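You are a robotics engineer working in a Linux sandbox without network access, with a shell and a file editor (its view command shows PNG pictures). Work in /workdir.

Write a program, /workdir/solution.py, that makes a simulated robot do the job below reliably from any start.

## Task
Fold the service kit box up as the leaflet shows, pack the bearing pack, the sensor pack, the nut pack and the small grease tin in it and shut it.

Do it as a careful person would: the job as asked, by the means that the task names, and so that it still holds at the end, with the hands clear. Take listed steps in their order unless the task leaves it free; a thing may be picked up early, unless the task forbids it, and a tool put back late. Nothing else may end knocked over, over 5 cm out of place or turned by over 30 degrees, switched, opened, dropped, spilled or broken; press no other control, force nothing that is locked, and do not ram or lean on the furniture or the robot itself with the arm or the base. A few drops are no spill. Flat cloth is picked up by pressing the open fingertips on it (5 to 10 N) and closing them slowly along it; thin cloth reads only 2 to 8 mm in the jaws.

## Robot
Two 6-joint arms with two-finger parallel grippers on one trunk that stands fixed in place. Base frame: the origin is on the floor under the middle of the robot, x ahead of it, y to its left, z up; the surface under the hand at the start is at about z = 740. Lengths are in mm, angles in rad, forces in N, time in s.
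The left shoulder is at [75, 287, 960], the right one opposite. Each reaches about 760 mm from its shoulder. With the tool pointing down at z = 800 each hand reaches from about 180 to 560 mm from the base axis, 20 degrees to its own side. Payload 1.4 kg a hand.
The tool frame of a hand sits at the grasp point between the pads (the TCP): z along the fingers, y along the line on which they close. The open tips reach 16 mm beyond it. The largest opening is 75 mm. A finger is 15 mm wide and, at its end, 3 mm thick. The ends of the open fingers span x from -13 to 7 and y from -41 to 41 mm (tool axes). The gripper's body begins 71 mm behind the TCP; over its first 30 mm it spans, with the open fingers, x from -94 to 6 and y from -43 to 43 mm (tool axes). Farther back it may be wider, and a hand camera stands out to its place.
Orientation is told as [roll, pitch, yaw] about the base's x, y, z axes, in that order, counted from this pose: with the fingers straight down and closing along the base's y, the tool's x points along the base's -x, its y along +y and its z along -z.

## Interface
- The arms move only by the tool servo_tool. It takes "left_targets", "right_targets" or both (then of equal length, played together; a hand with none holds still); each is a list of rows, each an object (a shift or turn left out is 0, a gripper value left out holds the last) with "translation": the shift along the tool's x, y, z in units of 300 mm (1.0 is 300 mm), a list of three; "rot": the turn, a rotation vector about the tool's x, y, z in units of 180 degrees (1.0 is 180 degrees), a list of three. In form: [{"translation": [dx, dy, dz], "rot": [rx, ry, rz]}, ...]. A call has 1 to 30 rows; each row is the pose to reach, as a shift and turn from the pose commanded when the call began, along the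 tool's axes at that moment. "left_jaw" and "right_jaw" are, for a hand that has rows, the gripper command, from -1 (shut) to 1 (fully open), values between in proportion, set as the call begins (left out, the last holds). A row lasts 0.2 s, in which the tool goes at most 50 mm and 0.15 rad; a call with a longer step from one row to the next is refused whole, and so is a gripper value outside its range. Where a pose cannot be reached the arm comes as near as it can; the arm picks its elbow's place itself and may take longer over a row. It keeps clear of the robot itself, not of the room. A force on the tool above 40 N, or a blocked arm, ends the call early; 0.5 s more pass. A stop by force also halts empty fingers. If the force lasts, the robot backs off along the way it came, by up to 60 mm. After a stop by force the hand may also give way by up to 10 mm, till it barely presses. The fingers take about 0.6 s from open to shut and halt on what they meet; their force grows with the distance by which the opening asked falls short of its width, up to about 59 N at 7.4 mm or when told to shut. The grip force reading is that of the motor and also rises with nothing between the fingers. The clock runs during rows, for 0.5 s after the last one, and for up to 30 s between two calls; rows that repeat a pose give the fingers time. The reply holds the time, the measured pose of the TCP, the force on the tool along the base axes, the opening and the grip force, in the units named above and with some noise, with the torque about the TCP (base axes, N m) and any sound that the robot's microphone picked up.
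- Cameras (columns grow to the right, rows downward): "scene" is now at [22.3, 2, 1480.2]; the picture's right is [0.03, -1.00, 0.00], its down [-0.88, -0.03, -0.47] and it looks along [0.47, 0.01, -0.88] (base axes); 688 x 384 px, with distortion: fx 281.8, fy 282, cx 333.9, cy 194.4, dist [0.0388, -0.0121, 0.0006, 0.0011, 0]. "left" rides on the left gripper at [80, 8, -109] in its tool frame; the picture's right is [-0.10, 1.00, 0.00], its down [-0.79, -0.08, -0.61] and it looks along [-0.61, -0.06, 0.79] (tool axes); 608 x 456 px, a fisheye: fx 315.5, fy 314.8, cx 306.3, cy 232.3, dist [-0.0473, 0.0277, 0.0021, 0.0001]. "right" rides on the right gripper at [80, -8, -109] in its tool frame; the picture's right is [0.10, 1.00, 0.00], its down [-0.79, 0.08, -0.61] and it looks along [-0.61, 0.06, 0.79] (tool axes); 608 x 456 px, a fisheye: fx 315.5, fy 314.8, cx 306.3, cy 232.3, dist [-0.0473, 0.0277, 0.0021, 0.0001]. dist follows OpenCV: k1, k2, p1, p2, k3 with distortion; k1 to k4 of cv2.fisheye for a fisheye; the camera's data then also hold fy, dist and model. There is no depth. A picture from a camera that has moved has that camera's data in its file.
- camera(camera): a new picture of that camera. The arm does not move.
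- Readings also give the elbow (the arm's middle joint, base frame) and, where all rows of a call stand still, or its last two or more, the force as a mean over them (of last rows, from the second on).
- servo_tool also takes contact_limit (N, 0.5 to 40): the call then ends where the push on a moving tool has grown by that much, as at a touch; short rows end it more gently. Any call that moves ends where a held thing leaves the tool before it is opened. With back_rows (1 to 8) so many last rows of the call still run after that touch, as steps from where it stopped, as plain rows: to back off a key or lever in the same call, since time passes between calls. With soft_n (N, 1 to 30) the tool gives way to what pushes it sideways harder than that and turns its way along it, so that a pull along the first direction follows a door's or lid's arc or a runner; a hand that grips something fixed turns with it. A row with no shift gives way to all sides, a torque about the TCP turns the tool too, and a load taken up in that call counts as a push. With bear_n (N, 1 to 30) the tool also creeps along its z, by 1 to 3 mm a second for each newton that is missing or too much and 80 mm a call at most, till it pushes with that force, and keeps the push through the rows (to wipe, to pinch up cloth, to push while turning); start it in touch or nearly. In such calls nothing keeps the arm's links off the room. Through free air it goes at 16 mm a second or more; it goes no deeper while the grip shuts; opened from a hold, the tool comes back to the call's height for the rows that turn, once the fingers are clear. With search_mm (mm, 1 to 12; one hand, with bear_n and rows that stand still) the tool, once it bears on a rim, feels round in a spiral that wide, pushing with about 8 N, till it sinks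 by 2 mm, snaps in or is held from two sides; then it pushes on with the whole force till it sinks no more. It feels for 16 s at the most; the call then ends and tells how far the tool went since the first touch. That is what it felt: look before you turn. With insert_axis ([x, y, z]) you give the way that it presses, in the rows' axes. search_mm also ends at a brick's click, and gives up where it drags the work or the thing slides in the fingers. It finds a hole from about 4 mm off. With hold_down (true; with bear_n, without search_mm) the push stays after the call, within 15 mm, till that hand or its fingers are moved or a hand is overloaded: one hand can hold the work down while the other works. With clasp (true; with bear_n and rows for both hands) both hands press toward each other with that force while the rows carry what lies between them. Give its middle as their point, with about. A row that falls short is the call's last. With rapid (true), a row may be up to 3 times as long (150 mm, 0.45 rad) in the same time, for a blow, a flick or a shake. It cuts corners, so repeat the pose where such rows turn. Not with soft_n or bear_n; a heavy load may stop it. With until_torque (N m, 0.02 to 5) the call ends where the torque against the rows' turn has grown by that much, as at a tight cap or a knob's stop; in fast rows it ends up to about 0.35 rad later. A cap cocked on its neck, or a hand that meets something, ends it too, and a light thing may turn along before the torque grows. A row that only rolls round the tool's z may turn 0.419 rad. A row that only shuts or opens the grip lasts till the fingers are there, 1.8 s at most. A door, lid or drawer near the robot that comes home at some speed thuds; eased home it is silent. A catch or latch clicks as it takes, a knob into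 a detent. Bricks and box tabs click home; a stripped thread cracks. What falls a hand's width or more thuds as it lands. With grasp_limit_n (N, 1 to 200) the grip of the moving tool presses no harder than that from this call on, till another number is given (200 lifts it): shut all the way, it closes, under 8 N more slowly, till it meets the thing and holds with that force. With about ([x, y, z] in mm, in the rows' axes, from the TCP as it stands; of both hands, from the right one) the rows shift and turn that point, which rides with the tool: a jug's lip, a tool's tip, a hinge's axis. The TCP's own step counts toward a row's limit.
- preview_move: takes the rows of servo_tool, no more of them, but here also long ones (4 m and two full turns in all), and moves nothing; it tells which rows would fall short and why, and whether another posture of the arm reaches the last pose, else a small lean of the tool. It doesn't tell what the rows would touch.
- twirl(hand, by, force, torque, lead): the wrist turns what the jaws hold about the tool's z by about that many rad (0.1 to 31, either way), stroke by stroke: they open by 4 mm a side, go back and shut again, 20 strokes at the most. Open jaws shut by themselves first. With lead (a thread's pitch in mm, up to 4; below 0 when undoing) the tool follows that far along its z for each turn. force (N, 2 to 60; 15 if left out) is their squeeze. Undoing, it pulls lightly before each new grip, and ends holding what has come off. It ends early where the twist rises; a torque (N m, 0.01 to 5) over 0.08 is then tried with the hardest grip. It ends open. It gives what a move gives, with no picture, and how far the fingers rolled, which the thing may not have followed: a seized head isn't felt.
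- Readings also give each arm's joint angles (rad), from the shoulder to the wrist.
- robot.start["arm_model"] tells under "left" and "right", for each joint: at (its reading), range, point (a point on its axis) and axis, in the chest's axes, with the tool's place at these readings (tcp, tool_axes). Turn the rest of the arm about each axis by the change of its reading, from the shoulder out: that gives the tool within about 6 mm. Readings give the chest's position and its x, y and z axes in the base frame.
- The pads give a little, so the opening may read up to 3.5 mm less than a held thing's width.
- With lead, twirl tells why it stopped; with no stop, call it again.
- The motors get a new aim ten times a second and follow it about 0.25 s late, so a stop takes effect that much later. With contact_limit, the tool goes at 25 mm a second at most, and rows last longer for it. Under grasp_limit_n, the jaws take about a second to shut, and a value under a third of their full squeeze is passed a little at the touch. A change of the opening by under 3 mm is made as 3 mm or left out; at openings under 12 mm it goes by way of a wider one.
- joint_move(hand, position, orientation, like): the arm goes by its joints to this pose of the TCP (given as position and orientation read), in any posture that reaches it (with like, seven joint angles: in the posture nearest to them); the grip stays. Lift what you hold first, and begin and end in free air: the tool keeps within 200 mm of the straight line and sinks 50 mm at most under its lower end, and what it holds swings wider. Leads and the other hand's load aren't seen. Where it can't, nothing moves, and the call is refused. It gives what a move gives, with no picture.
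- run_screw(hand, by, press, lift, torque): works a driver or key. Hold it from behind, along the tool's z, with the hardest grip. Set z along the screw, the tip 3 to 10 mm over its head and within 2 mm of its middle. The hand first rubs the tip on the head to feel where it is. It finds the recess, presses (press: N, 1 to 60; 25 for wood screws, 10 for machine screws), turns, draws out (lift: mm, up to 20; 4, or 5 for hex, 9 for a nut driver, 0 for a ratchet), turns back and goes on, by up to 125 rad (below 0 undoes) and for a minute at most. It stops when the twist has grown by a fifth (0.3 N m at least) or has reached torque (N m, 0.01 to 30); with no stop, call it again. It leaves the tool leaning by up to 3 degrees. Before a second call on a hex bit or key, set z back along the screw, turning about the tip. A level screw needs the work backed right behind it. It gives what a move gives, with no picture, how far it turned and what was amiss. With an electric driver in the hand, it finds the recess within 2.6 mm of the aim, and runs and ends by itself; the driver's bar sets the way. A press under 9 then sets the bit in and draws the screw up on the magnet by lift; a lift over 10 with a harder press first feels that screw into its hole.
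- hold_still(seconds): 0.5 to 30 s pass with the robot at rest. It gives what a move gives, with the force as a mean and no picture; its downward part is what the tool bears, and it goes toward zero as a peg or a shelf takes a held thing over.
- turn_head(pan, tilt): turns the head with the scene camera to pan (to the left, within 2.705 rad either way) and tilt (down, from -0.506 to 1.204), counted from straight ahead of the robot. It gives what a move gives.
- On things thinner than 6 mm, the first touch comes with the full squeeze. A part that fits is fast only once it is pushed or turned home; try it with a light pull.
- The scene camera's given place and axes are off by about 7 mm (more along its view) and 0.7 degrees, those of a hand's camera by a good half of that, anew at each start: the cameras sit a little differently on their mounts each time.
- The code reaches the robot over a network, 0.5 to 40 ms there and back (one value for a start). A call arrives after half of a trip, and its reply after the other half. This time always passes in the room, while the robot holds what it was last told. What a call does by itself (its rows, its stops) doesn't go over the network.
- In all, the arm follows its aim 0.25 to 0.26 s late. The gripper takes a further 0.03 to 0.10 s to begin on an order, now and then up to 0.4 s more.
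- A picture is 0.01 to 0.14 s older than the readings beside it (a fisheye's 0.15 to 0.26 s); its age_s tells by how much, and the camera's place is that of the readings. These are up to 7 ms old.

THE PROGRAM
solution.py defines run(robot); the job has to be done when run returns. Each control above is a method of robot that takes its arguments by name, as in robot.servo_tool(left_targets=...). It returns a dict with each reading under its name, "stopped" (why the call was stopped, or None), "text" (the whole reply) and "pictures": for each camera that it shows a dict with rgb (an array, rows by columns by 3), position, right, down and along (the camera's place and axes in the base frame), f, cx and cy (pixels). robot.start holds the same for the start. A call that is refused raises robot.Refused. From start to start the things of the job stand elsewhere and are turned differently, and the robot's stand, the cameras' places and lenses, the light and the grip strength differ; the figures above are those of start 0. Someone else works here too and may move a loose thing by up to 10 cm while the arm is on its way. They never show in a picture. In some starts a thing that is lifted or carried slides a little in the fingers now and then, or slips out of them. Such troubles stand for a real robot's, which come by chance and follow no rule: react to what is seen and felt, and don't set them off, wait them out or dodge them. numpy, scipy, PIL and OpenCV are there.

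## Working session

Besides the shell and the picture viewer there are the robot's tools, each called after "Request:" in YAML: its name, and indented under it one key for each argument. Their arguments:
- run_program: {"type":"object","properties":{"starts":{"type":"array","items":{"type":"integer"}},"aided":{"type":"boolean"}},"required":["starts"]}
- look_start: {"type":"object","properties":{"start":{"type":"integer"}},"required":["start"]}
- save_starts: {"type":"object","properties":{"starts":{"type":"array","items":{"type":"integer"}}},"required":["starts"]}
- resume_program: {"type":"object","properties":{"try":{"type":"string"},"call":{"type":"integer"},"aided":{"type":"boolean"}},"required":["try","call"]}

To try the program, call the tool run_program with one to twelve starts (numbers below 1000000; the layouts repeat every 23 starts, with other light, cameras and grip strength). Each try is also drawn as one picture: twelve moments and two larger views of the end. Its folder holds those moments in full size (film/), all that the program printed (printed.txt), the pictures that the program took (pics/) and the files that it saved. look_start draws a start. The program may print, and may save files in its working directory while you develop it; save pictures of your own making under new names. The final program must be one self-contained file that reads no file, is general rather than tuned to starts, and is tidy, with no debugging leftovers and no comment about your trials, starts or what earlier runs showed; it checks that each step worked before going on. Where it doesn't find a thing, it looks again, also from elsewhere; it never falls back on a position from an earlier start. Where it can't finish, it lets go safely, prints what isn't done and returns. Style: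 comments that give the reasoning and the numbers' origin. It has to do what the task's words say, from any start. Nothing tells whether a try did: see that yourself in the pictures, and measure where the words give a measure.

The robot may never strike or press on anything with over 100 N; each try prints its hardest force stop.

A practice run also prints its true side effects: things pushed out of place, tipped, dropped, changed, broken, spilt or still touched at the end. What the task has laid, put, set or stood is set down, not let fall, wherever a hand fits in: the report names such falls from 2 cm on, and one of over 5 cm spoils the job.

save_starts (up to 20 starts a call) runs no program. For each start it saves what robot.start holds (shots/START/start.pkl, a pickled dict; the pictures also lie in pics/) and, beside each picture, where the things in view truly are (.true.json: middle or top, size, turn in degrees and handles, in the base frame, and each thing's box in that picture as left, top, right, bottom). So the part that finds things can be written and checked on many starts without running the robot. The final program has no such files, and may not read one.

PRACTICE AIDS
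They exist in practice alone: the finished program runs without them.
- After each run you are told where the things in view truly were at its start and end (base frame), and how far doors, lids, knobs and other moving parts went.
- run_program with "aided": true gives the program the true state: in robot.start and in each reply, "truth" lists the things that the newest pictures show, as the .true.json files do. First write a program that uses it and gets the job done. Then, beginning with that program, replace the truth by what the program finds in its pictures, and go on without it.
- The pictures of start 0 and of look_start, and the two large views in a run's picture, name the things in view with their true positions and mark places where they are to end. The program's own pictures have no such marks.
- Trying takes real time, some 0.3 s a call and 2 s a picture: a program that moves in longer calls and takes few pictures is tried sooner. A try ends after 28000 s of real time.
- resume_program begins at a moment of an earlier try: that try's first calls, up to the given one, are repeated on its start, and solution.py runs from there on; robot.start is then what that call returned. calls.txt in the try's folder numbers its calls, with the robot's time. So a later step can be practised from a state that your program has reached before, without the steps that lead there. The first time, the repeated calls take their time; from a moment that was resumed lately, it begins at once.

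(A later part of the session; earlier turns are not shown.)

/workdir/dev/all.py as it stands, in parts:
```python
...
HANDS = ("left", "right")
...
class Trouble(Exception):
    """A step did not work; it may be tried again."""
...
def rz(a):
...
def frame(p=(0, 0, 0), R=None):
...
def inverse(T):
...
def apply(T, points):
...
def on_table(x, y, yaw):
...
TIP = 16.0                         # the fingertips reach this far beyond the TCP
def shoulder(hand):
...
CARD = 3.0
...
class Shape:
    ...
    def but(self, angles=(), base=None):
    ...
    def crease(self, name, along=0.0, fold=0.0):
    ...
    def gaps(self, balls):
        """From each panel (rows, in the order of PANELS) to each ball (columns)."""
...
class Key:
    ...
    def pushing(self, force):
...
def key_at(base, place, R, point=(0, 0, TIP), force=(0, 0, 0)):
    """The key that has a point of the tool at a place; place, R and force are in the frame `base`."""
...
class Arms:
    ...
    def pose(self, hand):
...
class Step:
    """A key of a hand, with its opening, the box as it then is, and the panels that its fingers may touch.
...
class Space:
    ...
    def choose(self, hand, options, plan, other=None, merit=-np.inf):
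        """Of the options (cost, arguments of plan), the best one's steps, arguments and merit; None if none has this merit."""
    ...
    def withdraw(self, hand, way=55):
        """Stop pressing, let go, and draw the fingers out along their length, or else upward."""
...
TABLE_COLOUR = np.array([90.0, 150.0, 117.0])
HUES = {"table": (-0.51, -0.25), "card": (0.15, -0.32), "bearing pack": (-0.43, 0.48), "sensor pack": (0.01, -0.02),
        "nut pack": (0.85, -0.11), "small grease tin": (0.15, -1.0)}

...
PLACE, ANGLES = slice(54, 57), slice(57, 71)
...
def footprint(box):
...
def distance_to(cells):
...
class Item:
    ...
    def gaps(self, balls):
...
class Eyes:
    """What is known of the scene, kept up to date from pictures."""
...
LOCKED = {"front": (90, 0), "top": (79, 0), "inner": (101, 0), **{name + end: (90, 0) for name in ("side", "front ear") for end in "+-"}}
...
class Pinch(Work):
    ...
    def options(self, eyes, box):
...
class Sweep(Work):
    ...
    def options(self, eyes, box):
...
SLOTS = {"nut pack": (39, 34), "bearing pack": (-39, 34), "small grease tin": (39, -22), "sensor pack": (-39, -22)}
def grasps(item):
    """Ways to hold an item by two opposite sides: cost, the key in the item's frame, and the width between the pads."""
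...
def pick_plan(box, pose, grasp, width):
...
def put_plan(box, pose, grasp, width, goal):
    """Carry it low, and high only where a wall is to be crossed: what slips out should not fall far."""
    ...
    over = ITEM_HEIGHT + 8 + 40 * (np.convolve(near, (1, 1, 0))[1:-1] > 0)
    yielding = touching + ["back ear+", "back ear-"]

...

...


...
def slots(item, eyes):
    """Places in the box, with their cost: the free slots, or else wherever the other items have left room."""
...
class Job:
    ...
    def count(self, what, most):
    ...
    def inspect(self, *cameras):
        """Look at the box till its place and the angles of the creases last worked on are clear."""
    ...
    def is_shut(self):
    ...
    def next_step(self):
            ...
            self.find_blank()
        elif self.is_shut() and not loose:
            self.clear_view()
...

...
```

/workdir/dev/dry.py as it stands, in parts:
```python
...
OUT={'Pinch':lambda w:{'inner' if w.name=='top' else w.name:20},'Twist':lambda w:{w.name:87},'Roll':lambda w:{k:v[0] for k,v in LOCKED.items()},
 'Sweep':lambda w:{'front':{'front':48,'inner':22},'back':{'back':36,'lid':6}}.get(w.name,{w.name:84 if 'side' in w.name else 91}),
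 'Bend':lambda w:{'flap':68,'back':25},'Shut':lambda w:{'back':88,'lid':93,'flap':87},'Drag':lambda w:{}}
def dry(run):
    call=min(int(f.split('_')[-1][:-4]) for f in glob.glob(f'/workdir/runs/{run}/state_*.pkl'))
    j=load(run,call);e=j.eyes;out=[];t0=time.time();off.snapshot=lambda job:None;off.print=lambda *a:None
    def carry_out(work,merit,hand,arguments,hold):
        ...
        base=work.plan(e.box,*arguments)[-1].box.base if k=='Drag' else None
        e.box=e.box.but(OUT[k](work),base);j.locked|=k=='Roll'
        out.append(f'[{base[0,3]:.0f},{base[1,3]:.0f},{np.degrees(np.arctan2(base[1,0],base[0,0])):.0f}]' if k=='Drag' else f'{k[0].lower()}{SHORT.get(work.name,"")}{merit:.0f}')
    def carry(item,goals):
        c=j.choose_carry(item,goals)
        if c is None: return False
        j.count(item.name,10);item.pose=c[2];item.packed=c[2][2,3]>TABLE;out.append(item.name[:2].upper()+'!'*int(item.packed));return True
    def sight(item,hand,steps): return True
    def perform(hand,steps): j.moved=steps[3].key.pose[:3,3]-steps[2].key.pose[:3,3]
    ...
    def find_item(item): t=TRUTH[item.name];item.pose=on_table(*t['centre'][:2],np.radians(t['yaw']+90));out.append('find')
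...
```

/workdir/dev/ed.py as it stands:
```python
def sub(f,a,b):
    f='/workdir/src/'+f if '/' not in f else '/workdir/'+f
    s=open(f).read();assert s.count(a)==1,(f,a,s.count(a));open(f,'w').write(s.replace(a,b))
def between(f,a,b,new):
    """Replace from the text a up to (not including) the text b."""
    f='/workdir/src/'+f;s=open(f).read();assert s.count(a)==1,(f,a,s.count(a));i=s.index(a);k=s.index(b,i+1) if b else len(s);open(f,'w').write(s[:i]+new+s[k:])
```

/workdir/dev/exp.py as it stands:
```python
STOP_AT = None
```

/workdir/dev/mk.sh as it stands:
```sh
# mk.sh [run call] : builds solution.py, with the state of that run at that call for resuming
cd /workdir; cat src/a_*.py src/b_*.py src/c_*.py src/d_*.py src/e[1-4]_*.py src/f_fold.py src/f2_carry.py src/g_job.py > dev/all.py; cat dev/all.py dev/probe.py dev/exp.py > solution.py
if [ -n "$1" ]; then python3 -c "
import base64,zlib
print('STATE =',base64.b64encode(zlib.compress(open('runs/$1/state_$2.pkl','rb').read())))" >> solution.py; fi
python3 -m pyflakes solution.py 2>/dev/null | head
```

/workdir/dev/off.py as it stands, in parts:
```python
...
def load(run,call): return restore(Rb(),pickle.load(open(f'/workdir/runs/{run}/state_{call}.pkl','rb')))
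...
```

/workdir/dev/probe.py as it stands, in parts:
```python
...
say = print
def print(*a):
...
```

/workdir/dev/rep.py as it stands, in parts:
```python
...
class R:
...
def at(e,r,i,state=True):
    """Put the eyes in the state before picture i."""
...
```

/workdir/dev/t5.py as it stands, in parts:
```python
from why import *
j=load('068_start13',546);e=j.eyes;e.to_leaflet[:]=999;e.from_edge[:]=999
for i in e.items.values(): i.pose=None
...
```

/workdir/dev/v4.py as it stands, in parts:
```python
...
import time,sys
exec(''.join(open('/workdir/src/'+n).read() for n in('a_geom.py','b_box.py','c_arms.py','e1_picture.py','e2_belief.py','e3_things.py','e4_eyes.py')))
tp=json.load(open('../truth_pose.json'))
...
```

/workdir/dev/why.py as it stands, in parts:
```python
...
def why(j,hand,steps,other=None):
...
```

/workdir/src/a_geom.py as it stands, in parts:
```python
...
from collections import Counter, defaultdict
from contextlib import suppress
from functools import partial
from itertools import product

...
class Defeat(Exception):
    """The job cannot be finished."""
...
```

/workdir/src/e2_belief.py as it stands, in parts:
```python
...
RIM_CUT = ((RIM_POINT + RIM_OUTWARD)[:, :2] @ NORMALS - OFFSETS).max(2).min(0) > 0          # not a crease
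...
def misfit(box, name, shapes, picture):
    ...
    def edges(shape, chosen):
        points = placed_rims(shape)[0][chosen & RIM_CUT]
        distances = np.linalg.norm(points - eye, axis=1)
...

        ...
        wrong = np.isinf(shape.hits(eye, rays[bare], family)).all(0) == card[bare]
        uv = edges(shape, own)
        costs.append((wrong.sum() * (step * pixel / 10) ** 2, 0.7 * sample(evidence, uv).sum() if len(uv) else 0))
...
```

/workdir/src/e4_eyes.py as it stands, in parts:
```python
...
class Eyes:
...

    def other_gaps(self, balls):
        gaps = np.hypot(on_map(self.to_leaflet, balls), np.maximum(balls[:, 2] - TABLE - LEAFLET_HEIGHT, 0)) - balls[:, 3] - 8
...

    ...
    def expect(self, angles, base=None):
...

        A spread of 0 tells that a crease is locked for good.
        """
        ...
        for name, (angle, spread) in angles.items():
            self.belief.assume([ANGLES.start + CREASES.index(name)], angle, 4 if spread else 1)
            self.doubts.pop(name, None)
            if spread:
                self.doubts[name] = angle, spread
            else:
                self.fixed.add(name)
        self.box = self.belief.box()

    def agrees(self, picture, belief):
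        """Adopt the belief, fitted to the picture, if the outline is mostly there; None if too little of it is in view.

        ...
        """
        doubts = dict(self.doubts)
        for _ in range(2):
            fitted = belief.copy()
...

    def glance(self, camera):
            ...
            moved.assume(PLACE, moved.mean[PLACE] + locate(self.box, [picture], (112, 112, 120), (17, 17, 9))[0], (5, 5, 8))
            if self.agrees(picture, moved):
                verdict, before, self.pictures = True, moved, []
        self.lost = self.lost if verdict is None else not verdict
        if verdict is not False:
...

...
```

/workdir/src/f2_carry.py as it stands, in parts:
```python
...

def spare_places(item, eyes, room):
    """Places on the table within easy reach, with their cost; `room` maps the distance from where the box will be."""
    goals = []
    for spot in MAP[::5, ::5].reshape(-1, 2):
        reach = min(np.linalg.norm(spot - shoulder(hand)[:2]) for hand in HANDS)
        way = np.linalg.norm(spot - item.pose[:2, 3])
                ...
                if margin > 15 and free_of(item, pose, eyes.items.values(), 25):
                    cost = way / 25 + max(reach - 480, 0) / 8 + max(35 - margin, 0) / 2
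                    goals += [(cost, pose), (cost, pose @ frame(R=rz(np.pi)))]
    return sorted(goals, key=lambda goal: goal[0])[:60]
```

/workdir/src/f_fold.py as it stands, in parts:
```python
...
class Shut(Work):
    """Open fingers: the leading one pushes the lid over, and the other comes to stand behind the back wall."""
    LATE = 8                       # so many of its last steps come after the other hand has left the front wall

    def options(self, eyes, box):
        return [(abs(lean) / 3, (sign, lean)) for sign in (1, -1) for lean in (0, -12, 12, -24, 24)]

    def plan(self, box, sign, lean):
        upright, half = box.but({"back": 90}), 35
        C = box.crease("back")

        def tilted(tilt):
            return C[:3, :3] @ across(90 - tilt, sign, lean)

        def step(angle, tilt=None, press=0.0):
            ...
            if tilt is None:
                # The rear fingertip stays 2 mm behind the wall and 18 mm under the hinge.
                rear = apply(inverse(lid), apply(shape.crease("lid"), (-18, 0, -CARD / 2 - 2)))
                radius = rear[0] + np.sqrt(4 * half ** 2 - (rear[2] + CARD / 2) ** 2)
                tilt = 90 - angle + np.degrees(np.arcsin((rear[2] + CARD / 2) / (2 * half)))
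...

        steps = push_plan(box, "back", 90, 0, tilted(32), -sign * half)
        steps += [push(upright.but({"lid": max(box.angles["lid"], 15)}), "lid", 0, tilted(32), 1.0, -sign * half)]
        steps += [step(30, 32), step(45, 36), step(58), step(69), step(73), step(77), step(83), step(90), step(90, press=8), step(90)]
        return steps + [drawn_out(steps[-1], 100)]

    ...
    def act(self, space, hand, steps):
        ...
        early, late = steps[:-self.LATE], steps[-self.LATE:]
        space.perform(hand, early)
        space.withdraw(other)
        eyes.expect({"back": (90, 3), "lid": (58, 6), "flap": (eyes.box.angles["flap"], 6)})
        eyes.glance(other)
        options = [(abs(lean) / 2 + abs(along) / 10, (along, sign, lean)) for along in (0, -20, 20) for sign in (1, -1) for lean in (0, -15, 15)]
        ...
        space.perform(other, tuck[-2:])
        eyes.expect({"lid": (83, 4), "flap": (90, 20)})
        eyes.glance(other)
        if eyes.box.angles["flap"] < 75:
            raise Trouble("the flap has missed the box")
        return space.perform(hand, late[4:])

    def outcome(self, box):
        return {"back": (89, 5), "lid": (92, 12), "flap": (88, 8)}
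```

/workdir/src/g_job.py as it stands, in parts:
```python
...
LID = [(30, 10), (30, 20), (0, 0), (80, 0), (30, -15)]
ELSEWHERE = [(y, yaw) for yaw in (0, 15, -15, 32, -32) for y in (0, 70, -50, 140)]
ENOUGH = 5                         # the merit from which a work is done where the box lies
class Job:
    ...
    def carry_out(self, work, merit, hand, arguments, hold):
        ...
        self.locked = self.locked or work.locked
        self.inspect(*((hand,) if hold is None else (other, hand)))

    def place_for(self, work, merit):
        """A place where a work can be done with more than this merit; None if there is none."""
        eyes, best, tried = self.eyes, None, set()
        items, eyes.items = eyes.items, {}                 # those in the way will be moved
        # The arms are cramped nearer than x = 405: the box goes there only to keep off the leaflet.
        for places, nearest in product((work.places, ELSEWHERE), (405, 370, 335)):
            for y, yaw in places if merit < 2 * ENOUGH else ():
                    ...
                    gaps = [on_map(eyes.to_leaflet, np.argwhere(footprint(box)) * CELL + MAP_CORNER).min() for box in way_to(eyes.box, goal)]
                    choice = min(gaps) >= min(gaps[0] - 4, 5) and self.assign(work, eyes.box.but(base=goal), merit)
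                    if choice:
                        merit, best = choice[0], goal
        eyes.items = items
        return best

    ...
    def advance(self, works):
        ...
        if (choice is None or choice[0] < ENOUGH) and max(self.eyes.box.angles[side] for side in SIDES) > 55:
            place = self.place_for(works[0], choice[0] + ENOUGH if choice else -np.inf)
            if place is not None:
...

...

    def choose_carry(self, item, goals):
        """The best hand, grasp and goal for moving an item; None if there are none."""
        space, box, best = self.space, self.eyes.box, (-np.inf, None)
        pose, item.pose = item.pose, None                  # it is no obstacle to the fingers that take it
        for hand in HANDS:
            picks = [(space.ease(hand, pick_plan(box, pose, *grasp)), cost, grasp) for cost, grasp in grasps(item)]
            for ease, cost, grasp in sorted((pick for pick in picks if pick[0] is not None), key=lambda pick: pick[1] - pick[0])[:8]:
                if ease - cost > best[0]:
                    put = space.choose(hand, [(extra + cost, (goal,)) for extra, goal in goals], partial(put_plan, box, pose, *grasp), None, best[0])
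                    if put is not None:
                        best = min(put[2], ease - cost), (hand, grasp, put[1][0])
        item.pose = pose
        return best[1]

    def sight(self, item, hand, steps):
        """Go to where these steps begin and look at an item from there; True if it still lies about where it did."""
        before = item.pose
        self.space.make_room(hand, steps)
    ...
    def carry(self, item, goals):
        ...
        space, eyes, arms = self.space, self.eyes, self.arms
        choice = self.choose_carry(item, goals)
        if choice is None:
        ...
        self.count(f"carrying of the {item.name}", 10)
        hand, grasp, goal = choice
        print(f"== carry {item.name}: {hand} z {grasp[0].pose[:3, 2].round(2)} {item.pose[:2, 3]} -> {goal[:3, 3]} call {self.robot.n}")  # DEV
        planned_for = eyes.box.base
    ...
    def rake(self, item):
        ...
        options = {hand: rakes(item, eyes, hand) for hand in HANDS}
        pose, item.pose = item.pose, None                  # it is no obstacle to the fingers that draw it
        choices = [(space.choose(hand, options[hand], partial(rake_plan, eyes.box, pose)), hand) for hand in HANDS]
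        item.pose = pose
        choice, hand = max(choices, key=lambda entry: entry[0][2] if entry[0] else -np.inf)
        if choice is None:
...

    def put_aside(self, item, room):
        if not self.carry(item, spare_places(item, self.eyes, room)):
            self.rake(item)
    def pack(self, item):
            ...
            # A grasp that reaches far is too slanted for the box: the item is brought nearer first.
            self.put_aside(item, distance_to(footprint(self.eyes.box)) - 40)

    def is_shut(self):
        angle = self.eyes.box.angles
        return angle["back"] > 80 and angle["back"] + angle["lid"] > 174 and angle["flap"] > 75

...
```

```bash
cd /workdir/dev; cat > /tmp/e1.py <<'EOF'
from ed import *
sub('g_job.py','''        return angle["back"] > 80 and angle["back"] + angle["lid"] > 174 and angle["flap"] > 75''',
'''        # Only its flap, jammed inside the front wall, keeps the lid down: without that it springs back by 60 degrees.
        return angle["back"] > 80 and angle["back"] + angle["lid"] > 174''')
sub('e4_eyes.py','''        A spread of 0 tells that a crease is locked for good.''','''        With a spread over 5 the angle is in doubt and has to be searched for; 0 tells that a crease is locked for good.''')
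sub('e4_eyes.py','''angle, 4 if spread else 1)
            self.doubts.pop(name, None)
            if spread:
                self.doubts[name] = angle, spread
            else:
''','''angle, np.clip(spread, 1, 4))
            self.doubts.pop(name, None)
            if spread > 5:
                self.doubts[name] = angle, spread
            elif not spread:
''')
sub('e2_belief.py','''placed_rims(shape)[0][chosen & RIM_CUT]''','''placed_rims(shape)[0][chosen]''')
sub('e2_belief.py','''uv = edges(shape, own)''','''uv = edges(shape, own & RIM_CUT)''')
sub('f_fold.py','''        steps = push_plan(box, "back", 90, 0, tilted(32), -sign * half)
        steps += [push(upright.but({"lid": max(box.angles["lid"], 15)}), "lid", 0, tilted(32), 1.0, -sign * half)]
        steps += [step(30, 32), step(45, 36), step(58), step(69), step(73), step(77), step(83), step(90), step(90, press=8), step(90)]
''','''        if box.angles["lid"] < 50:
            steps = push_plan(box, "back", 90, 0, tilted(32), -sign * half)
            steps += [push(upright.but({"lid": max(box.angles["lid"], 15)}), "lid", 0, tilted(32), 1.0, -sign * half), step(30, 32), step(45, 36)]
        else:
            # A lid that has sprung open again keeps most of its fold: shut fingers raise the wall, and then open over the hinge.
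            steps = push_plan(box, "back", 90, 0, tilted(50))
            force = steps[-1].key.force
            for opening in (14, 28, 42, 56):
                key = key_at(np.eye(4), behind, tilted(50), (-6 * np.sign(lean), sign * opening / 2, TIP))
                key = against(key, C[:3, 0], upright, ["back", "lid"], opening).pushing(force * (1 - opening / 70))
                steps.append(Step(key, opening, upright, ["back", "lid"], speed=25, exact=True))
        steps += [step(58), step(69), step(73), step(77), step(83), step(90), step(90, press=8), step(90)]
''')
sub('f_fold.py','''        C = box.crease("back")

        def tilted''','''        # The rear fingertip comes to stay 2 mm behind the wall and 18 mm under the hinge.
        C, behind = box.crease("back"), apply(upright.crease("lid"), (-18, 0, -CARD / 2 - 2))

        def tilted''')
sub('f_fold.py','''                # The rear fingertip stays 2 mm behind the wall and 18 mm under the hinge.
                rear = apply(inverse(lid), apply(shape.crease("lid"), (-18, 0, -CARD / 2 - 2)))
''','''                rear = apply(inverse(lid), behind)
''')
sub('f_fold.py','''        space.perform(hand, early)
        space.withdraw(other)
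        eyes.expect({"back": (90, 3), "lid": (58, 6), "flap": (eyes.box.angles["flap"], 6)})
''','''        if not space.perform(hand, early):
            return False
        space.withdraw(other)
        eyes.expect({"back": (90, 2), "lid": (59, 4), "flap": (eyes.box.angles["flap"], 4)})
''')
sub('f_fold.py','''        eyes.expect({"lid": (83, 4), "flap": (90, 20)})
        eyes.glance(other)
        if eyes.box.angles["flap"] < 75:
            raise Trouble("the flap has missed the box")
        return space.perform(hand, late[4:])

    def outcome(self, box):
        return {"back": (89, 5), "lid": (92, 12), "flap": (88, 8)}
''','''        eyes.expect({"back": (88, 2), "lid": (85, 4), "flap": (90, 20)})
        eyes.glance(other)
        # Outside the wall the flap would have sprung back to under 70 degrees.
        self.tucked = eyes.box.angles["flap"] > 73
        if not self.tucked:
            raise Trouble("the flap has missed the box")
        return space.perform(hand, late[4:])

    def outcome(self, box):
        if not self.tucked:
            return {"back": (54, 15), "lid": (50, 20), "flap": (68, 10)}
        return {"back": (88, 3), "lid": (92, 12), "flap": (88, 3)}
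''')
sub('f_fold.py','''    LATE = 8                       # so many of its last steps come after the other hand has left the front wall
''','''    LATE = 8                       # so many of its last steps come after the other hand has left the front wall
    tucked = False
''')
EOF
python3 /tmp/e1.py 2>&1 || (cp /tmp/e1.py ./_e.py && python3 _e.py); cat off.py | head -30; cat resid.py | head -40; pgrep -fa dry.py; tail -2 dry.txt
```

```text
Traceback (most recent call last):
  File "/tmp/e1.py", line 1, in <module>
    from ed import *
ModuleNotFoundError: No module named 'ed'
"""Offline job from a snapshot."""
import pickle,time,sys
exec(open('/workdir/dev/all.py').read()+open('/workdir/dev/probe.py').read())
class Rb: n=0;t0=0
def load(run,call): return restore(Rb(),pickle.load(open(f'/workdir/runs/{run}/state_{call}.pkl','rb')))
def part(i):
    n=2*len(FINGER);H=len(hand_balls('left',0))
    return 'finger' if i<n else 'body' if i<n+24 else 'motor' if i<n+28 else 'stalk' if i<H-1 else 'camera' if i<H else 'wrist' if i<H+5 else 'forearm' if i<H+15 else 'upper'
def nearest(A,B):
    d=np.linalg.norm(A[:,None,:3]-B[:,:3],axis=2)-A[:,3,None]-B[:,3];i,j=np.unravel_index(d.argmin(),d.shape);return f'{d.min():.0f} {part(i)}/{part(j)}'
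print = say
"""resid.py runs : per-panel share of found outline points and fitted angles, with the true angles as the prior"""
from rep import *
from collections import defaultdict
tot=defaultdict(lambda:[0,0]);ang=defaultdict(list)
for run in sys.argv[1:]:
    r=R(run);e=Eyes(r);n=0
    for i,L in enumerate(r.log):
        T=L[3]
        if 'inner' not in T or T['inner']['now']<95 or i%3: continue
        at(e,r,i);p=e.picture(L[0]);b=e.belief.copy()
        for k,c in enumerate(CREASES):
            if c in T: b.assume([ANGLES.start+k],T[c]['now'],3)
        a0=b.box().angles
        panels,found=b.align(p,{})
        if len(found)<15: continue
        for j in set(panels): tot[list(PANELS)[j]][0]+=found[panels==j].sum();tot[list(PANELS)[j]][1]+=(panels==j).sum()
        for c in CREASES:
            if b.spreads()[c]<2.3: ang[c].append(b.box().angles[c]-a0[c])
        if found.mean()<0.7: print(run,i+1,L[0],f'{found.sum()}/{len(found)}',{list(PANELS)[j]:f'{found[panels==j].sum()}/{(panels==j).sum()}' for j in set(panels) if found[panels==j].mean()<.6})
for k,v in tot.items(): print(k,v,round(v[0]/v[1],2),len(ang[k]),np.round([np.mean(ang[k] or [0]),np.std(ang[k] or [0])],1))
079_start19 206s: ps+28 ps-26 ss-32 ss+16 pt33 tbe-32 tbe+24 BE NU SE [405,70,26] tfe-32 [405,55,-12] tfe+12 sf38 r18 pfl42 pw+28 pw-25 sw-33 [405,30,20] sw+32 sb37 bfl21 NU! BE! SM! SE! sl15
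079_start21 219s: ps-19 ss-37 ps+14 ss+14 tbe+24 tbe-18 find BE SE [405,70,26] pt33 tfe-32 [405,55,-12] tfe+12 sf38 r26 pfl40 pw+27 pw-16 sw+7 [405,20,-10] sw-29 sb37 bfl31 NU! BE! SM! SE! sl35
```

```bash
cd /workdir/dev; export OMP_NUM_THREADS=1 OPENBLAS_NUM_THREADS=1; cp all.py old_all.py; sh mk.sh; cat > reg.py <<'EOF'
"""reg.py source runs : replays the angle readings; prints the errors"""
import sys,rep
from rep import *
exec(open(sys.argv[1]).read())
errs=defaultdict(list)
for run in sys.argv[2:]:
    r=R(run);e=Eyes(r);i=0
    while i<len(r.log):
        st=pickle.loads(r.log[i][5])
        if st[5]==0 and st[3]:
            at(e,r,i);e.pictures=[];names=list(e.doubts);e.fixed=set(LOCKED) if e.box.angles['inner']>95 else set();k=0
            while e.doubts and i<len(r.log) and pickle.loads(r.log[i][5])[5]>=k and k<4 and (k==0 or pickle.loads(r.log[i][5])[5]>0):
                L=at(e,r,i,False);e.glance(L[0]);i+=1;k+=1
            for n in names:
                if n in L[3]:
                    d=e.box.angles[n]-L[3][n]['now'];errs[n.rstrip('+-')].append(abs(d))
                    if abs(d)>7: print(run,i,n,round(e.box.angles[n]),L[3][n]['now'],'?'*(n in e.doubts),k)
        else: i+=1
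print({k:(len(v),round(float(np.mean(v)),1)) for k,v in errs.items()})
EOF
(python3 reg.py old_all.py 080_start16 076_start16 079_start10 079_start14 079_start18 079_start19 > /tmp/o.txt 2>&1 &  python3 reg.py all.py 080_start16 076_start16 079_start10 079_start14 079_start18 079_start19 > /tmp/n.txt 2>&1; wait); cat /tmp/o.txt; echo; cat /tmp/n.txt; tail -1 dry.txt
```

```text
080_start16 12 back 100 90.5  2
080_start16 12 lid 49 60.4  2
080_start16 12 flap 62 69.4 ? 2
080_start16 13 flap 79 90.7 ? 1
080_start16 15 flap 60 86.9  2
080_start16 18 lid 58 89.1 ? 1
080_start16 18 flap 60 89.9 ? 1
080_start16 19 lid 58 89.1 ? 1
080_start16 19 flap 60 89.9 ? 1
080_start16 22 flap 61 89.9  3
080_start16 25 back 90 79.7 ? 1
080_start16 25 flap 61 69.7 ? 1
080_start16 26 back 90 79.9 ? 1
080_start16 26 flap 61 69.7 ? 1
080_start16 27 back 89 52.5 ? 1
080_start16 27 lid 92 56.2 ? 1
080_start16 27 flap 88 69.7 ? 1
080_start16 28 back 89 52.5 ? 1
080_start16 28 lid 92 56.2 ? 1
080_start16 28 flap 88 69.7 ? 1
080_start16 34 lid 58 65.3 ? 1
080_start16 35 lid 58 65.3 ? 1
080_start16 36 lid 92 65.3 ? 1
080_start16 36 flap 88 69.4 ? 1
080_start16 38 back 94 83.7  2
080_start16 38 lid 53 65.3  2
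080_start16 38 flap 84 69.4  2
076_start16 58 inner 19 32.0  2
076_start16 96 lid 5 13.1  2
{'back': (16, 8.8), 'lid': (16, 13.7), 'flap': (17, 14.3), 'side': (5, 0.7), 'inner': (3, 7.0), 'back ear': (2, 1.5), 'front ear': (2, 1.9), 'front': (2, 4.3), 'wing': (6, 0.9)}

080_start16 12 back 100 90.5  2
080_start16 12 lid 49 60.4  2
080_start16 12 flap 62 69.4 ? 2
080_start16 18 lid 58 89.1 ? 1
080_start16 18 flap 60 89.9 ? 1
080_start16 19 lid 58 89.1 ? 1
080_start16 19 flap 60 89.9 ? 1
080_start16 25 back 90 79.7 ? 1
080_start16 25 flap 61 69.7 ? 1
080_start16 26 back 90 79.9 ? 1
080_start16 26 flap 61 69.7 ? 1
080_start16 27 back 89 52.5 ? 1
080_start16 27 lid 92 56.2 ? 1
080_start16 27 flap 88 69.7 ? 1
080_start16 28 back 89 52.5 ? 1
080_start16 28 lid 92 56.2 ? 1
080_start16 28 flap 88 69.7 ? 1
080_start16 34 lid 58 65.3 ? 1
080_start16 35 lid 58 65.3 ? 1
080_start16 36 lid 92 65.3 ? 1
080_start16 36 flap 88 69.4 ? 1
080_start16 38 back 94 83.7  2
080_start16 38 lid 53 65.3  2
080_start16 38 flap 84 69.4  2
076_start16 58 inner 19 32.0  2
076_start16 96 lid 4 13.1  2
{'back': (16, 8.8), 'lid': (16, 13.6), 'flap': (17, 10.4), 'side': (5, 0.7), 'inner': (3, 7.0), 'back ear': (2, 2.7), 'front ear': (2, 2.9), 'front': (2, 4.3), 'wing': (6, 0.9)}
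079_start21 219s: ps-19 ss-37 ps+14 ss+14 tbe+24 tbe-18 find BE SE [405,70,26] pt33 tfe-32 [405,55,-12] tfe+12 sf38 r26 pfl40 pw+27 pw-16 sw+7 [405,20,-10] sw-29 sb37 bfl31 NU! BE! SM! SE! sl35
```

```bash
cd /workdir/dev; export OMP_NUM_THREADS=1 OPENBLAS_NUM_THREADS=1; cat > _e.py <<'EOF'
from ed import *
sub('e4_eyes.py','''    def agrees(self, picture, belief):''','''    def agrees(self, picture, belief, more_doubts=()):''')
sub('e4_eyes.py','''        doubts = dict(self.doubts)
''','''        doubts = {**self.doubts, **dict(more_doubts)}
''')
sub('e4_eyes.py','''            if self.agrees(picture, moved):
                verdict, before, self.pictures = True, moved, []
''','''            # The head sees enough of the box to find it even when all its loose panels have swung elsewhere.
            loose = {name: (angle, 20) for name, angle in self.box.angles.items() if angle > 6 and name not in self.fixed}
            for belief, doubts in [(moved, {})] + [(before, loose), (moved, loose)] * (camera == "scene" and self.lost):
                if self.agrees(picture, belief, doubts):
                    verdict, before, self.pictures = True, belief, []
                    break
''')
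EOF
python3 _e.py; sh mk.sh; cat > t1.py <<'EOF'
from rep import *
r=R('080_start16');e=Eyes(r);at(e,r,42);e.fixed=set(LOCKED);e.lost=True
for i in range(42,49):
    L=at(e,r,i,False);e.glance(L[0]);f=e.last[1]
    print(i+1,L[0],f.sum(),len(f),e.lost,e.belief.mean[PLACE].round(),L[3]['service kit box']['centre'],{n:(round(e.box.angles[n]),round(L[3][n]['now']),n in e.doubts) for n in ('back','lid','flap','wing+','wing-')})
EOF
python3 t1.py; tail -1 dry.txt; pgrep -fa dry.py | wc -l
```

```text
43 scene 46 49 False [407. -20.  89.] [410.0, -25.0, 741.0] {'back': (52, 53, True), 'lid': (59, 56, True), 'flap': (79, 69, True), 'wing+': (70, 87, True), 'wing-': (93, 87, True)}
44 scene 127 133 False [407. -20.  88.] [410.0, -25.0, 741.0] {'back': (52, 53, False), 'lid': (57, 56, False), 'flap': (71, 69, True), 'wing+': (85, 87, True), 'wing-': (92, 87, False)}
45 left 17 89 True [407. -20.  88.] [398.0, -97.0, 741.0] {'back': (52, 61, False), 'lid': (57, 61, False), 'flap': (71, 69, True), 'wing+': (85, 87, True), 'wing-': (92, 87, False)}
46 scene 138 153 False [396. -92.  90.] [398.0, -97.0, 741.0] {'back': (52, 61, False), 'lid': (57, 61, False), 'flap': (77, 70, True), 'wing+': (85, 87, True), 'wing-': (92, 87, False)}
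47 right 85 97 False [397. -92.  90.] [398.0, -97.0, 741.0] {'back': (51, 61, False), 'lid': (57, 57, False), 'flap': (66, 70, False), 'wing+': (98, 87, True), 'wing-': (92, 87, False)}
48 scene 151 162 False [396. -92.  90.] [398.0, -97.0, 741.0] {'back': (51, 61, False), 'lid': (57, 57, False), 'flap': (67, 70, False), 'wing+': (88, 87, True), 'wing-': (92, 87, False)}
49 left 73 74 False [ 377. -117.   66.] [382.0, -118.0, 742.0] {'back': (51, 54, False), 'lid': (57, 61, False), 'flap': (67, 68, False), 'wing+': (91, 87, True), 'wing-': (92, 87, False)}
079_start21 219s: ps-19 ss-37 ps+14 ss+14 tbe+24 tbe-18 find BE SE [405,70,26] pt33 tfe-32 [405,55,-12] tfe+12 sf38 r26 pfl40 pw+27 pw-16 sw+7 [405,20,-10] sw-29 sb37 bfl31 NU! BE! SM! SE! sl35
3
```

```bash
cd /workdir/dev; export OMP_NUM_THREADS=1 OPENBLAS_NUM_THREADS=1; cat > _e.py <<'EOF'
from ed import *
sub('g_job.py','''        elif self.is_shut() and not loose:''','''        elif self.eyes.lost:
            self.count("finding of the box", 6)
            self.inspect(HANDS[self.attempts["finding of the box"] % 2])
        elif self.is_shut() and not loose:''')
EOF
python3 _e.py; sh mk.sh; grep -n "^HANDS" all.py; cat > t2.py <<'EOF'
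from why import *
import glob
run='068_start13';call=min(int(f.split('_')[-1][:-4]) for f in glob.glob(f'/workdir/runs/{run}/state_*.pkl'))
j=load(run,call);e=j.eyes
ang={**{k:v[0] for k,v in LOCKED.items()},'back ear+':87,'back ear-':87,'wing+':91,'wing-':91,'flap':68,'back':25,'lid':6}
for place in [(445,30,20),(405,30,20),(450,0,0),(445,-20,-10)]:
  e.box=e.box.but(ang,on_table(place[0],place[1],np.radians(place[2])))
  for i in e.items.values(): i.pose=None
  print(place)
  for name in ('small grease tin','sensor pack','nut pack'):
    item=e.items[name]
    for hand in HANDS:
        row=[]
        for slot in SLOTS.values():
            best=(-99,)
            for cost,grasp in grasps(item):
                for yaw in ((0,) if item.round else (90,)):
                    goal=e.box.base@frame((*slot,CARD),rz(np.radians(yaw)))
                    ease=j.space.ease(hand,put_plan(e.box,goal,*grasp,goal))
                    if ease is not None and ease-cost>best[0]: best=(round(ease-cost),round(float(np.degrees(np.arccos(-grasp[0].pose[2,2])))))
            row.append(best)
        print(' ',name,hand,row)
EOF
python3 t2.py; tail -1 dry.txt
```

```text
11:HANDS = ("left", "right")
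(445, 30, 20)
  small grease tin left [(37, 0), (37, 0), (26, 15), (32, 0)]
  small grease tin right [(9, 30), (33, 15), (-99,), (30, 0)]
  sensor pack left [(34, 15), (39, 0), (22, 15), (28, 0)]
  sensor pack right [(2, 30), (34, 15), (2, 30), (25, 15)]
  nut pack left [(33, 15), (37, 0), (20, 15), (26, 0)]
  nut pack right [(2, 30), (33, 15), (0, 30), (23, 15)]
(405, 30, 20)
  small grease tin left [(37, 0), (37, 0), (26, 15), (32, 0)]
  small grease tin right [(20, 30), (37, 0), (29, 15), (37, 0)]
  sensor pack left [(34, 15), (39, 0), (25, 15), (29, 0)]
  sensor pack right [(10, 15), (34, 15), (25, 15), (29, 0)]
  nut pack left [(33, 15), (37, 0), (23, 15), (28, 0)]
  nut pack right [(8, 15), (33, 15), (23, 15), (28, 0)]
(450, 0, 0)
  small grease tin left [(31, 15), (37, 0), (26, 30), (37, 0)]
  small grease tin right [(20, 30), (36, 0), (24, 15), (31, 0)]
  sensor pack left [(34, 15), (39, 0), (2, 30), (25, 15)]
  sensor pack right [(2, 30), (34, 15), (24, 15), (25, 0)]
  nut pack left [(33, 15), (37, 0), (0, 30), (23, 15)]
  nut pack right [(2, 30), (33, 15), (22, 15), (23, 15)]
(445, -20, -10)
  small grease tin left [(25, 15), (37, 0), (26, 30), (37, 0)]
  small grease tin right [(20, 30), (33, 15), (29, 15), (36, 0)]
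  sensor pack left [(28, 15), (38, 0), (2, 30), (25, 15)]
  sensor pack right [(2, 30), (34, 15), (25, 15), (29, 0)]
  nut pack left [(26, 15), (37, 0), (0, 30), (23, 15)]
  nut pack right [(2, 30), (33, 15), (23, 15), (28, 0)]
079_start22 239s: ps-30 ss-37 BE [405,70,26] ps+39 ss+29 pt22 tfe-32 tbe+22 [405,20,-10] tbe-32 tfe+22 sf34 r15 pfl41 pw+28 pw-21 sw-31 [405,30,20] sw+32 sb37 bfl21 NU! BE! SM! SE! sl10
```

```bash
cd /workdir/dev; export OMP_NUM_THREADS=1 OPENBLAS_NUM_THREADS=1; cat > _e.py <<'EOF'
from ed import *
sub('g_job.py','''            for ease, cost, grasp in sorted((pick for pick in picks if pick[0] is not None), key=lambda pick: pick[1] - pick[0])[:8]:
                if ease - cost > best[0]:
''','''            tried = Counter()
            for ease, cost, grasp in sorted((pick for pick in picks if pick[0] is not None), key=lambda pick: pick[1] - pick[0]):
                # Grasps of the same lean and width lead to the same poses at the goals: two of each kind are enough.
                kind = round(grasp[0].pose[2, 0], 2), grasp[1]
                tried[kind] += 1
                if ease - cost > best[0] and tried[kind] <= 2:
''')
sub('g_job.py','''    def put_aside(self, item, room):
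        if not self.carry(item, spare_places(item, self.eyes, room)):''','''    def put_aside(self, item, room, for_both=False):
        if not self.carry(item, spare_places(item, self.eyes, room, for_both)):''')
sub('g_job.py','''distance_to(footprint(self.eyes.box)) - 40)''','''distance_to(footprint(self.eyes.box)) - 40, for_both=True)''')
sub('f2_carry.py','''def spare_places(item, eyes, room):
    """Places on the table within easy reach, with their cost; `room` maps the distance from where the box will be."""''','''def spare_places(item, eyes, room, for_both):
    """Places on the table within easy reach of one arm, or better of both, with their cost; `room` maps the distance
    from where the box will be."""''')
sub('f2_carry.py','''        reach = min(np.linalg.norm(spot - shoulder(hand)[:2]) for hand in HANDS)''','''        reach, farther = sorted(np.linalg.norm(spot - shoulder(hand)[:2]) for hand in HANDS)''')
sub('f2_carry.py','''max(35 - margin, 0) / 2
''','''max(35 - margin, 0) / 2 + for_both * max(farther - 520, 0) / 12
''')
EOF
python3 _e.py; sh mk.sh; timeout 560 python3 dry.py 068_start13 079_start10
```

```text
068_start13 75s: ps--11 ss-38 NU SM [440,70,26] ps+22 ss+29 tbe-23 pt20 tfe-31 tbe+18 NU SE [445,-20,-10] tfe+21 sf38 r8 pfl44 pw-9 sw-33 [445,30,20] pw+44 sw+30 sb39 bfl33 NU! BE! SM! SE SE SE SE SE SE SE SE SE DEFEAT the sensor pack has not worked
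079_start10 109s: ps-14 ss-39 SE NU SM BE [450,70,26] ps+21 ss+29 tbe-23 pt21 tfe-32 tbe+18 SE NU [450,-20,-10] tfe+24 sf36 r13 pfl43 [450,0,0] pw+30 pw-24 sw-33 sw+11 sb37 bfl33 NU! BE! SM! SE SE SE SE SE SE SE SE DEFEAT the sensor pack has not worked
```

```bash
cd /workdir/dev; export OMP_NUM_THREADS=1 OPENBLAS_NUM_THREADS=1; cat > t3.py <<'EOF'
import dry,off
from why import *
import why as W
J=[]
_l=dry.load
def l(*a): J.append(_l(*a));return J[-1]
dry.load=l
say(dry.dry(sys.argv[1]));j=J[0];e=j.eyes
for n,i in e.items.items(): say(n,i.packed,i.pose[:2,3],apply(inverse(e.box.base),i.pose[:3,3]),np.degrees(np.arctan2(i.pose[1,0],i.pose[0,0])).round())
item=[i for i in e.items.values() if not i.packed][0];goals=slots(item,e);pose,item.pose=item.pose,None
say([(c,apply(inverse(e.box.base),g[:3,3]).round()) for c,g in goals])
for hand in HANDS:
    for c,g in grasps(item)[:]:
        if c<11: say(hand,round(c),round(g[0].pose[2,0],2),why(j,hand,pick_plan(e.box,pose,*g)),'|',[why(j,hand,put_plan(e.box,pose,*g,goal)) for _,goal in goals[:2]])
EOF
python3 t3.py 068_start13 | sed 's/np.[a-z0-9]*//g'| cut -c1-260
```

```text
068_start13 70s: ps--11 ss-38 NU SM [440,70,26] ps+22 ss+29 tbe-23 pt20 tfe-31 tbe+18 NU SE [445,-20,-10] tfe+21 sf38 r8 pfl44 pw-9 sw-33 [445,30,20] pw+44 sw+30 sb39 bfl33 NU! BE! SM! SE SE SE SE SE SE SE SE SE DEFEAT the sensor pack has not worked
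bearing pack True [415.9  -4. ] [-39. -22.   3.] 110.0
sensor pack False [ 420. -160.] [ -88.5 -170.     0. ] -90.0
nut pack True [396.7  48.6] [-39.  34.   3.] -70.0
small grease tin True [487.5  27.4] [ 39. -17.   3.] 170.0
[(6, array([39., 34.,  3.])), (6, array([39., 34.,  3.])), (18, array([39., 39.,  3.])), (18, array([39., 39.,  3.])), (18, array([39., 29.,  3.])), (18, array([39., 29.,  3.]))]
left 0 0.0 reach -66@(0, 'q3') clear 99@() | ["reach -110@(2, 'q6') clear -0@(11, 'other finger')", "reach -64@(0, 'q3') clear 99@()"]
left 5 -0.26 reach -106@(0, 'q3') clear 99@() | ["reach -151@(2, 'q6') clear 0@(11, 'other finger')", "reach -104@(0, 'q3') clear 99@()"]
left 5 0.26 reach -25@(0, 'q3') clear 99@() | ["reach -110@(2, 'q6') clear 30@(5, 'box')", "reach -15@(0, 'q3') clear 99@()"]
left 10 -0.5 reach -155@(0, 'q4') clear 99@() | ["reach -212@(2, 'q6') clear -5@(10, 'box')", "reach -152@(0, 'q4') clear 99@()"]
left 0 0.0 reach -117@(0, 'q3') clear 99@() | ["reach -115@(0, 'q3') clear 29@(5, 'box')", "reach -115@(0, 'q3') clear -0@(11, 'other finger')"]
left 5 -0.26 reach -77@(0, 'q3') clear 99@() | ["reach -76@(0, 'q3') clear 14@(3, 'box')", "reach -76@(0, 'q3') clear 0@(11, 'other finger')"]
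left 5 0.26 reach -157@(0, 'q3') clear 99@() | ["reach -160@(1, 'q3') clear 51@(6, 'box')", "reach -156@(0, 'q3') clear 99@()"]
left 10 -0.5 reach -39@(0, 'q3') clear 99@() | ["reach -58@(12, 'q4') clear 15@(3, 'box')", "reach -37@(0, 'q3') clear -5@(10, 'box')"]
right 0 0.0 reach -72@(0, 'q6') clear 99@() | ["reach -110@(12, 'q3') clear 13@(3, 'box')", "reach -72@(0, 'q6') clear 99@()"]
right 5 -0.26 reach -78@(0, 'q6') clear 99@() | ["reach -78@(0, 'q6') clear 14@(4, 'box')", "reach -135@(12, 'q6') clear 99@()"]
right 5 0.26 reach -67@(0, 'q6') clear 99@() | ["reach -164@(12, 'q3') clear 14@(3, 'box')", "reach -68@(12, 'q6') clear 99@()"]
right 10 -0.5 reach -85@(0, 'q6') clear 99@() | ["reach -85@(0, 'q6') clear -5@(10, 'box')", "reach -197@(12, 'q6') clear 99@()"]
right 0 0.0 reach 49@(0, 'g1') clear 38@(2, 'box') | ["reach -106@(6, 'q6') clear 13@(3, 'box')", "reach -110@(12, 'q3') clear 13@(4, 'box')"]
right 5 -0.26 reach 86@(0, 'g1') clear 26@(2, 'box') | ["reach -135@(12, 'q6') clear 14@(3, 'box')", "reach -52@(12, 'q3') clear 13@(4, 'box')"]
right 5 0.26 reach 7@(0, 'q4') clear 48@(2, 'box') | ["reach -106@(6, 'q6') clear 15@(3, 'box')", "reach -164@(12, 'q3') clear 43@(1, 'box')"]
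right 10 -0.5 reach 84@(2, 'g1') clear 22@(2, 'box') | ["reach -197@(12, 'q6') clear 15@(3, 'box')", "reach 44@(10, 'g4') clear -5@(10, 'box')"]
```

```bash
cd /workdir/dev; export OMP_NUM_THREADS=1 OPENBLAS_NUM_THREADS=1; cat > _e.py <<'EOF'
from ed import *
between('g_job.py','''    def put_aside(self''','''    def is_shut''','''    def put_aside(self, item, room, suits=lambda place: True):
        places = (entry for entry in spare_places(item, self.eyes, room) if suits(entry[1]))
        if not self.carry(item, list(islice(places, 60))):
            self.rake(item)

    def pack(self, item):
        space, box = self.space, self.eyes.box
        if item.pose is None:
            return self.find_item(item)
        goals = slots(item, self.eyes)
        if self.carry(item, goals):
            return
        # Only the other hand reaches the free slots, or a grasp that reaches the item is too slanted for the box:
        # it is first put where a grasp that is good for the box can take it.
        with self.eyes.without(item):
            good = [(hand, grasp) for hand in HANDS for cost, grasp in grasps(item)[:9 if item.round else None] if cost < 11 and
                    any(space.ease(hand, put_plan(box, goal, *grasp, goal), None, 3) for _, goal in goals)]
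        if not good:
            raise Defeat(f"the free room in the box cannot be reached with the {item.name}")
        self.put_aside(item, distance_to(footprint(box)) - 30,
                       lambda place: any(space.ease(hand, pick_plan(box, place, *grasp), None, 15) for hand, grasp in good))

''')
sub('f2_carry.py','''def spare_places(item, eyes, room, for_both):
    """Places on the table within easy reach of one arm, or better of both, with their cost; `room` maps the distance
    from where the box will be."""''','''def spare_places(item, eyes, room):
    """Places on the table within easy reach, with their cost; `room` maps the distance from where the box will be."""''')
sub('f2_carry.py','''        reach, farther = sorted(np.linalg.norm(spot - shoulder(hand)[:2]) for hand in HANDS)''','''        reach = min(np.linalg.norm(spot - shoulder(hand)[:2]) for hand in HANDS)''')
sub('f2_carry.py',''' + for_both * max(farther - 520, 0) / 12''','')
sub('f2_carry.py','''key=lambda goal: goal[0])[:60]''','''key=lambda goal: goal[0])''')
sub('e4_eyes.py','''    def other_gaps(self, balls):''','''    @contextmanager
    def without(self, *items):
        """For planning: these items are no obstacles, as they are the ones to be moved."""
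        poses = [item.pose for item in items]
        for item in items:
            item.pose = None
        yield
        for item, pose in zip(items, poses):
            item.pose = pose

    def other_gaps(self, balls):''')
between('g_job.py','''    def choose_carry(self''','''    def sight(self''','''    def choose_carry(self, item, goals):
        """The best hand, grasp and goal for moving an item; None if there are none."""
        space, box, pose, best = self.space, self.eyes.box, item.pose, (-np.inf, None)
        with self.eyes.without(item):
            picks = [(space.ease(hand, pick_plan(box, pose, *grasp)), cost, hand, grasp) for hand in HANDS for cost, grasp in grasps(item)]
            tried = Counter()
            for ease, cost, hand, grasp in sorted((pick for pick in picks if pick[0] is not None), key=lambda pick: pick[1] - pick[0]):
                # Grasps of the same lean and width lead to the same poses at the goals: two of each kind are enough.
                kind = hand, round(grasp[0].pose[2, 0], 2), grasp[1]
                tried[kind] += 1
                if ease - cost > best[0] and tried[kind] <= 2:
                    put = space.choose(hand, [(extra + cost, (goal,)) for extra, goal in goals], partial(put_plan, box, pose, *grasp), None, best[0])
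                    if put is not None:
                        best = min(put[2], ease - cost), (hand, grasp, put[1][0])
        return best[1]

''')
sub('g_job.py','''        pose, item.pose = item.pose, None                  # it is no obstacle to the fingers that draw it
        choices = [(space.choose(hand, options[hand], partial(rake_plan, eyes.box, pose)), hand) for hand in HANDS]
        item.pose = pose
''','''        plan = partial(rake_plan, eyes.box, item.pose)
        with eyes.without(item):
            choices = [(space.choose(hand, options[hand], plan), hand) for hand in HANDS]
''')
sub('g_job.py','''        items, eyes.items = eyes.items, {}                 # those in the way will be moved
''','')
sub('g_job.py','''                    choice = min(gaps) >= min(gaps[0] - 4, 5) and self.assign(work, eyes.box.but(base=goal), merit)
''','''                    with eyes.without(*eyes.items.values()):
                        choice = min(gaps) >= min(gaps[0] - 4, 5) and self.assign(work, eyes.box.but(base=goal), merit)
''')
sub('g_job.py','''        eyes.items = items
''','')
EOF
python3 _e.py; head -12 ../src/a_geom.py; python3 - <<'EOF'
from ed import *
sub('a_geom.py','import suppress','import contextmanager, suppress')
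sub('a_geom.py','import product','import islice, product')
EOF
sh mk.sh; timeout 560 python3 dry.py 068_start13 079_start10
```

```text
import re
from collections import Counter, defaultdict
from contextlib import suppress
from functools import partial
from itertools import product

import cv2
import numpy as np
from scipy.spatial.transform import Rotation

HANDS = ("left", "right")
OTHER = {"left": "right", "right": "left"}
068_start13 84s: ps--11 ss-38 NU SM [440,70,26] ps+22 ss+29 tbe-23 pt20 tfe-31 tbe+18 NU SE [445,-20,-10] tfe+21 sf38 r8 pfl44 pw-9 sw-33 [445,30,20] pw+44 sw+30 sb39 bfl33 NU! BE! SM! rake-se33 rake-se33 rake-se33 rake-se33 rake-se33 rake-se33 rake-se33 rake-se45 rake-se45 rake-se45 rake-se45 SE SE! sl38
079_start10 110s: ps-14 ss-39 SE NU SM BE [450,70,26] ps+21 ss+29 tbe-23 pt21 tfe-32 tbe+18 SE NU [450,-20,-10] tfe+24 sf36 r13 pfl43 [450,0,0] pw+30 pw-24 sw-33 sw+11 sb37 bfl33 NU! BE! SM! rake-se33 rake-se33 rake-se33 rake-se33 rake-se33 rake-se33 rake-se38 rake-se45 rake-se45 rake-se45 SE! sl38
```

```bash
cd /workdir/dev; export OMP_NUM_THREADS=1 OPENBLAS_NUM_THREADS=1; cat > _e.py <<'EOF'
from ed import *
between('g_job.py','''    def put_aside(self''','''    def is_shut''','''    def put_aside(self, item, room):
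        if not self.carry(item, spare_places(item, self.eyes, room)):
            self.rake(item)

    def pack(self, item):
        eyes, pose = self.eyes, item.pose
        if pose is None:
            return self.find_item(item)
        goals = slots(item, eyes)
        if self.carry(item, goals):
            return

        def judge(box, merit):
            return self.choose_carry(item, pose, [(cost, box.base @ inverse(eyes.box.base) @ goal) for cost, goal in goals], box, merit)

        # A grasp that reaches beyond 560 mm is too slanted for the box, and the item is brought nearer. Else the box is.
        near = min(np.linalg.norm((pose[:3, 3] - shoulder(hand))[:2]) for hand in HANDS) < 560
        place = self.place_for(PACKING, judge) if near and self.attempts[f"placing for the {item.name}"] < 2 else None
        if place is None:
            return self.put_aside(item, distance_to(footprint(eyes.box)) - 40)
        self.count(f"placing for the {item.name}", 2)
        self.move_box(place)

''')
sub('a_geom.py','import islice, product','import product')
sub('f2_carry.py','''key=lambda goal: goal[0])''','''key=lambda goal: goal[0])[:60]''')
sub('g_job.py','''    def choose_carry(self, item, goals):
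        """The best hand, grasp and goal for moving an item; None if there are none."""
        space, box, pose, best = self.space, self.eyes.box, item.pose, (-np.inf, None)
''','''    def choose_carry(self, item, pose, goals, box, merit=-np.inf):
        """The best way to move an item from a pose to one of the goals: merit, hand, grasp and goal; None if none has this merit."""
        space, best = self.space, None
''')
sub('g_job.py','''                if ease - cost > best[0] and tried[kind] <= 2:''','''                if ease - cost > merit and tried[kind] <= 2:''')
sub('g_job.py','''None, best[0])
                    if put is not None:
                        best = min(put[2], ease - cost), (hand, grasp, put[1][0])
        return best[1]
''','''None, merit)
                    if put is not None:
                        merit = min(put[2], ease - cost)
                        best = merit, hand, grasp, put[1][0]
        return best
''')
sub('g_job.py','''        choice = self.choose_carry(item, goals)''','''        choice = self.choose_carry(item, item.pose, goals, eyes.box)''')
sub('g_job.py','''        hand, grasp, goal = choice
''','''        _, hand, grasp, goal = choice
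''')
sub('g_job.py','''    def place_for(self, work, merit):
        """A place where a work can be done with more than this merit; None if there is none."""''','''    def place_for(self, good_places, judge, merit=-np.inf):
        """A place for the box at which `judge` finds a way of more than this merit; None if there is none."""''')
sub('g_job.py','''product((work.places, ELSEWHERE)''','''product((good_places, ELSEWHERE)''')
sub('g_job.py','''self.assign(work, eyes.box.but(base=goal), merit)''','''judge(eyes.box.but(base=goal), merit)''')
sub('g_job.py','''self.place_for(works[0], choice[0]''','''self.place_for(works[0].places, partial(self.assign, works[0]), choice[0]''')
sub('g_job.py','''ELSEWHERE = ''','''PACKING = [(-40, -10), (0, 0), (-80, -10), (80, 10), (140, 10)]
ELSEWHERE = ''')
sub('g_job.py','''        self.inspect(*((hand,) if hold is None else (other, hand)))
''','''        self.inspect(*((hand,) if hold is None else (other, hand)))
        for item in eyes.items.values():
            if item.packed:
                item.pose = eyes.box.base @ inverse(before.base) @ item.pose
''')
sub('dev/dry.py','''        c=j.choose_carry(item,goals)
        if c is None: return False
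''','''        c=j.choose_carry(item,item.pose,goals,e.box)
        if c is None: return False
        c=c[1:]
''')
sub('dev/dry.py','''        e.box=e.box.but(OUT''','''        for i in e.items.values():
            if i.packed and base is not None: i.pose=base@inverse(e.box.base)@i.pose
        e.box=e.box.but(OUT''')
EOF
python3 _e.py; sh mk.sh; timeout 560 python3 dry.py 068_start13 079_start10
```

```text
068_start13 67s: ps--11 ss-38 NU SM [440,70,26] ps+22 ss+29 tbe-23 pt20 tfe-31 tbe+18 NU SE [445,-20,-10] tfe+21 sf38 r8 pfl44 pw-9 sw-33 [445,30,20] pw+44 sw+30 sb39 bfl33 NU! BE! SM! [445,-40,-10] SE! sl35
079_start10 99s: ps-14 ss-39 SE NU SM BE [450,70,26] ps+21 ss+29 tbe-23 pt21 tfe-32 tbe+18 SE NU [450,-20,-10] tfe+24 sf36 r13 pfl43 [450,0,0] pw+30 pw-24 sw-33 sw+11 sb37 bfl33 NU! BE! SM! [450,-40,-10] SE! sl35
```

```bash
cd /workdir; cp dev/exp_shut.py dev/exp.py; sh dev/mk.sh 080_start16 777; grep -c "" solution.py
```

```text
2508
```

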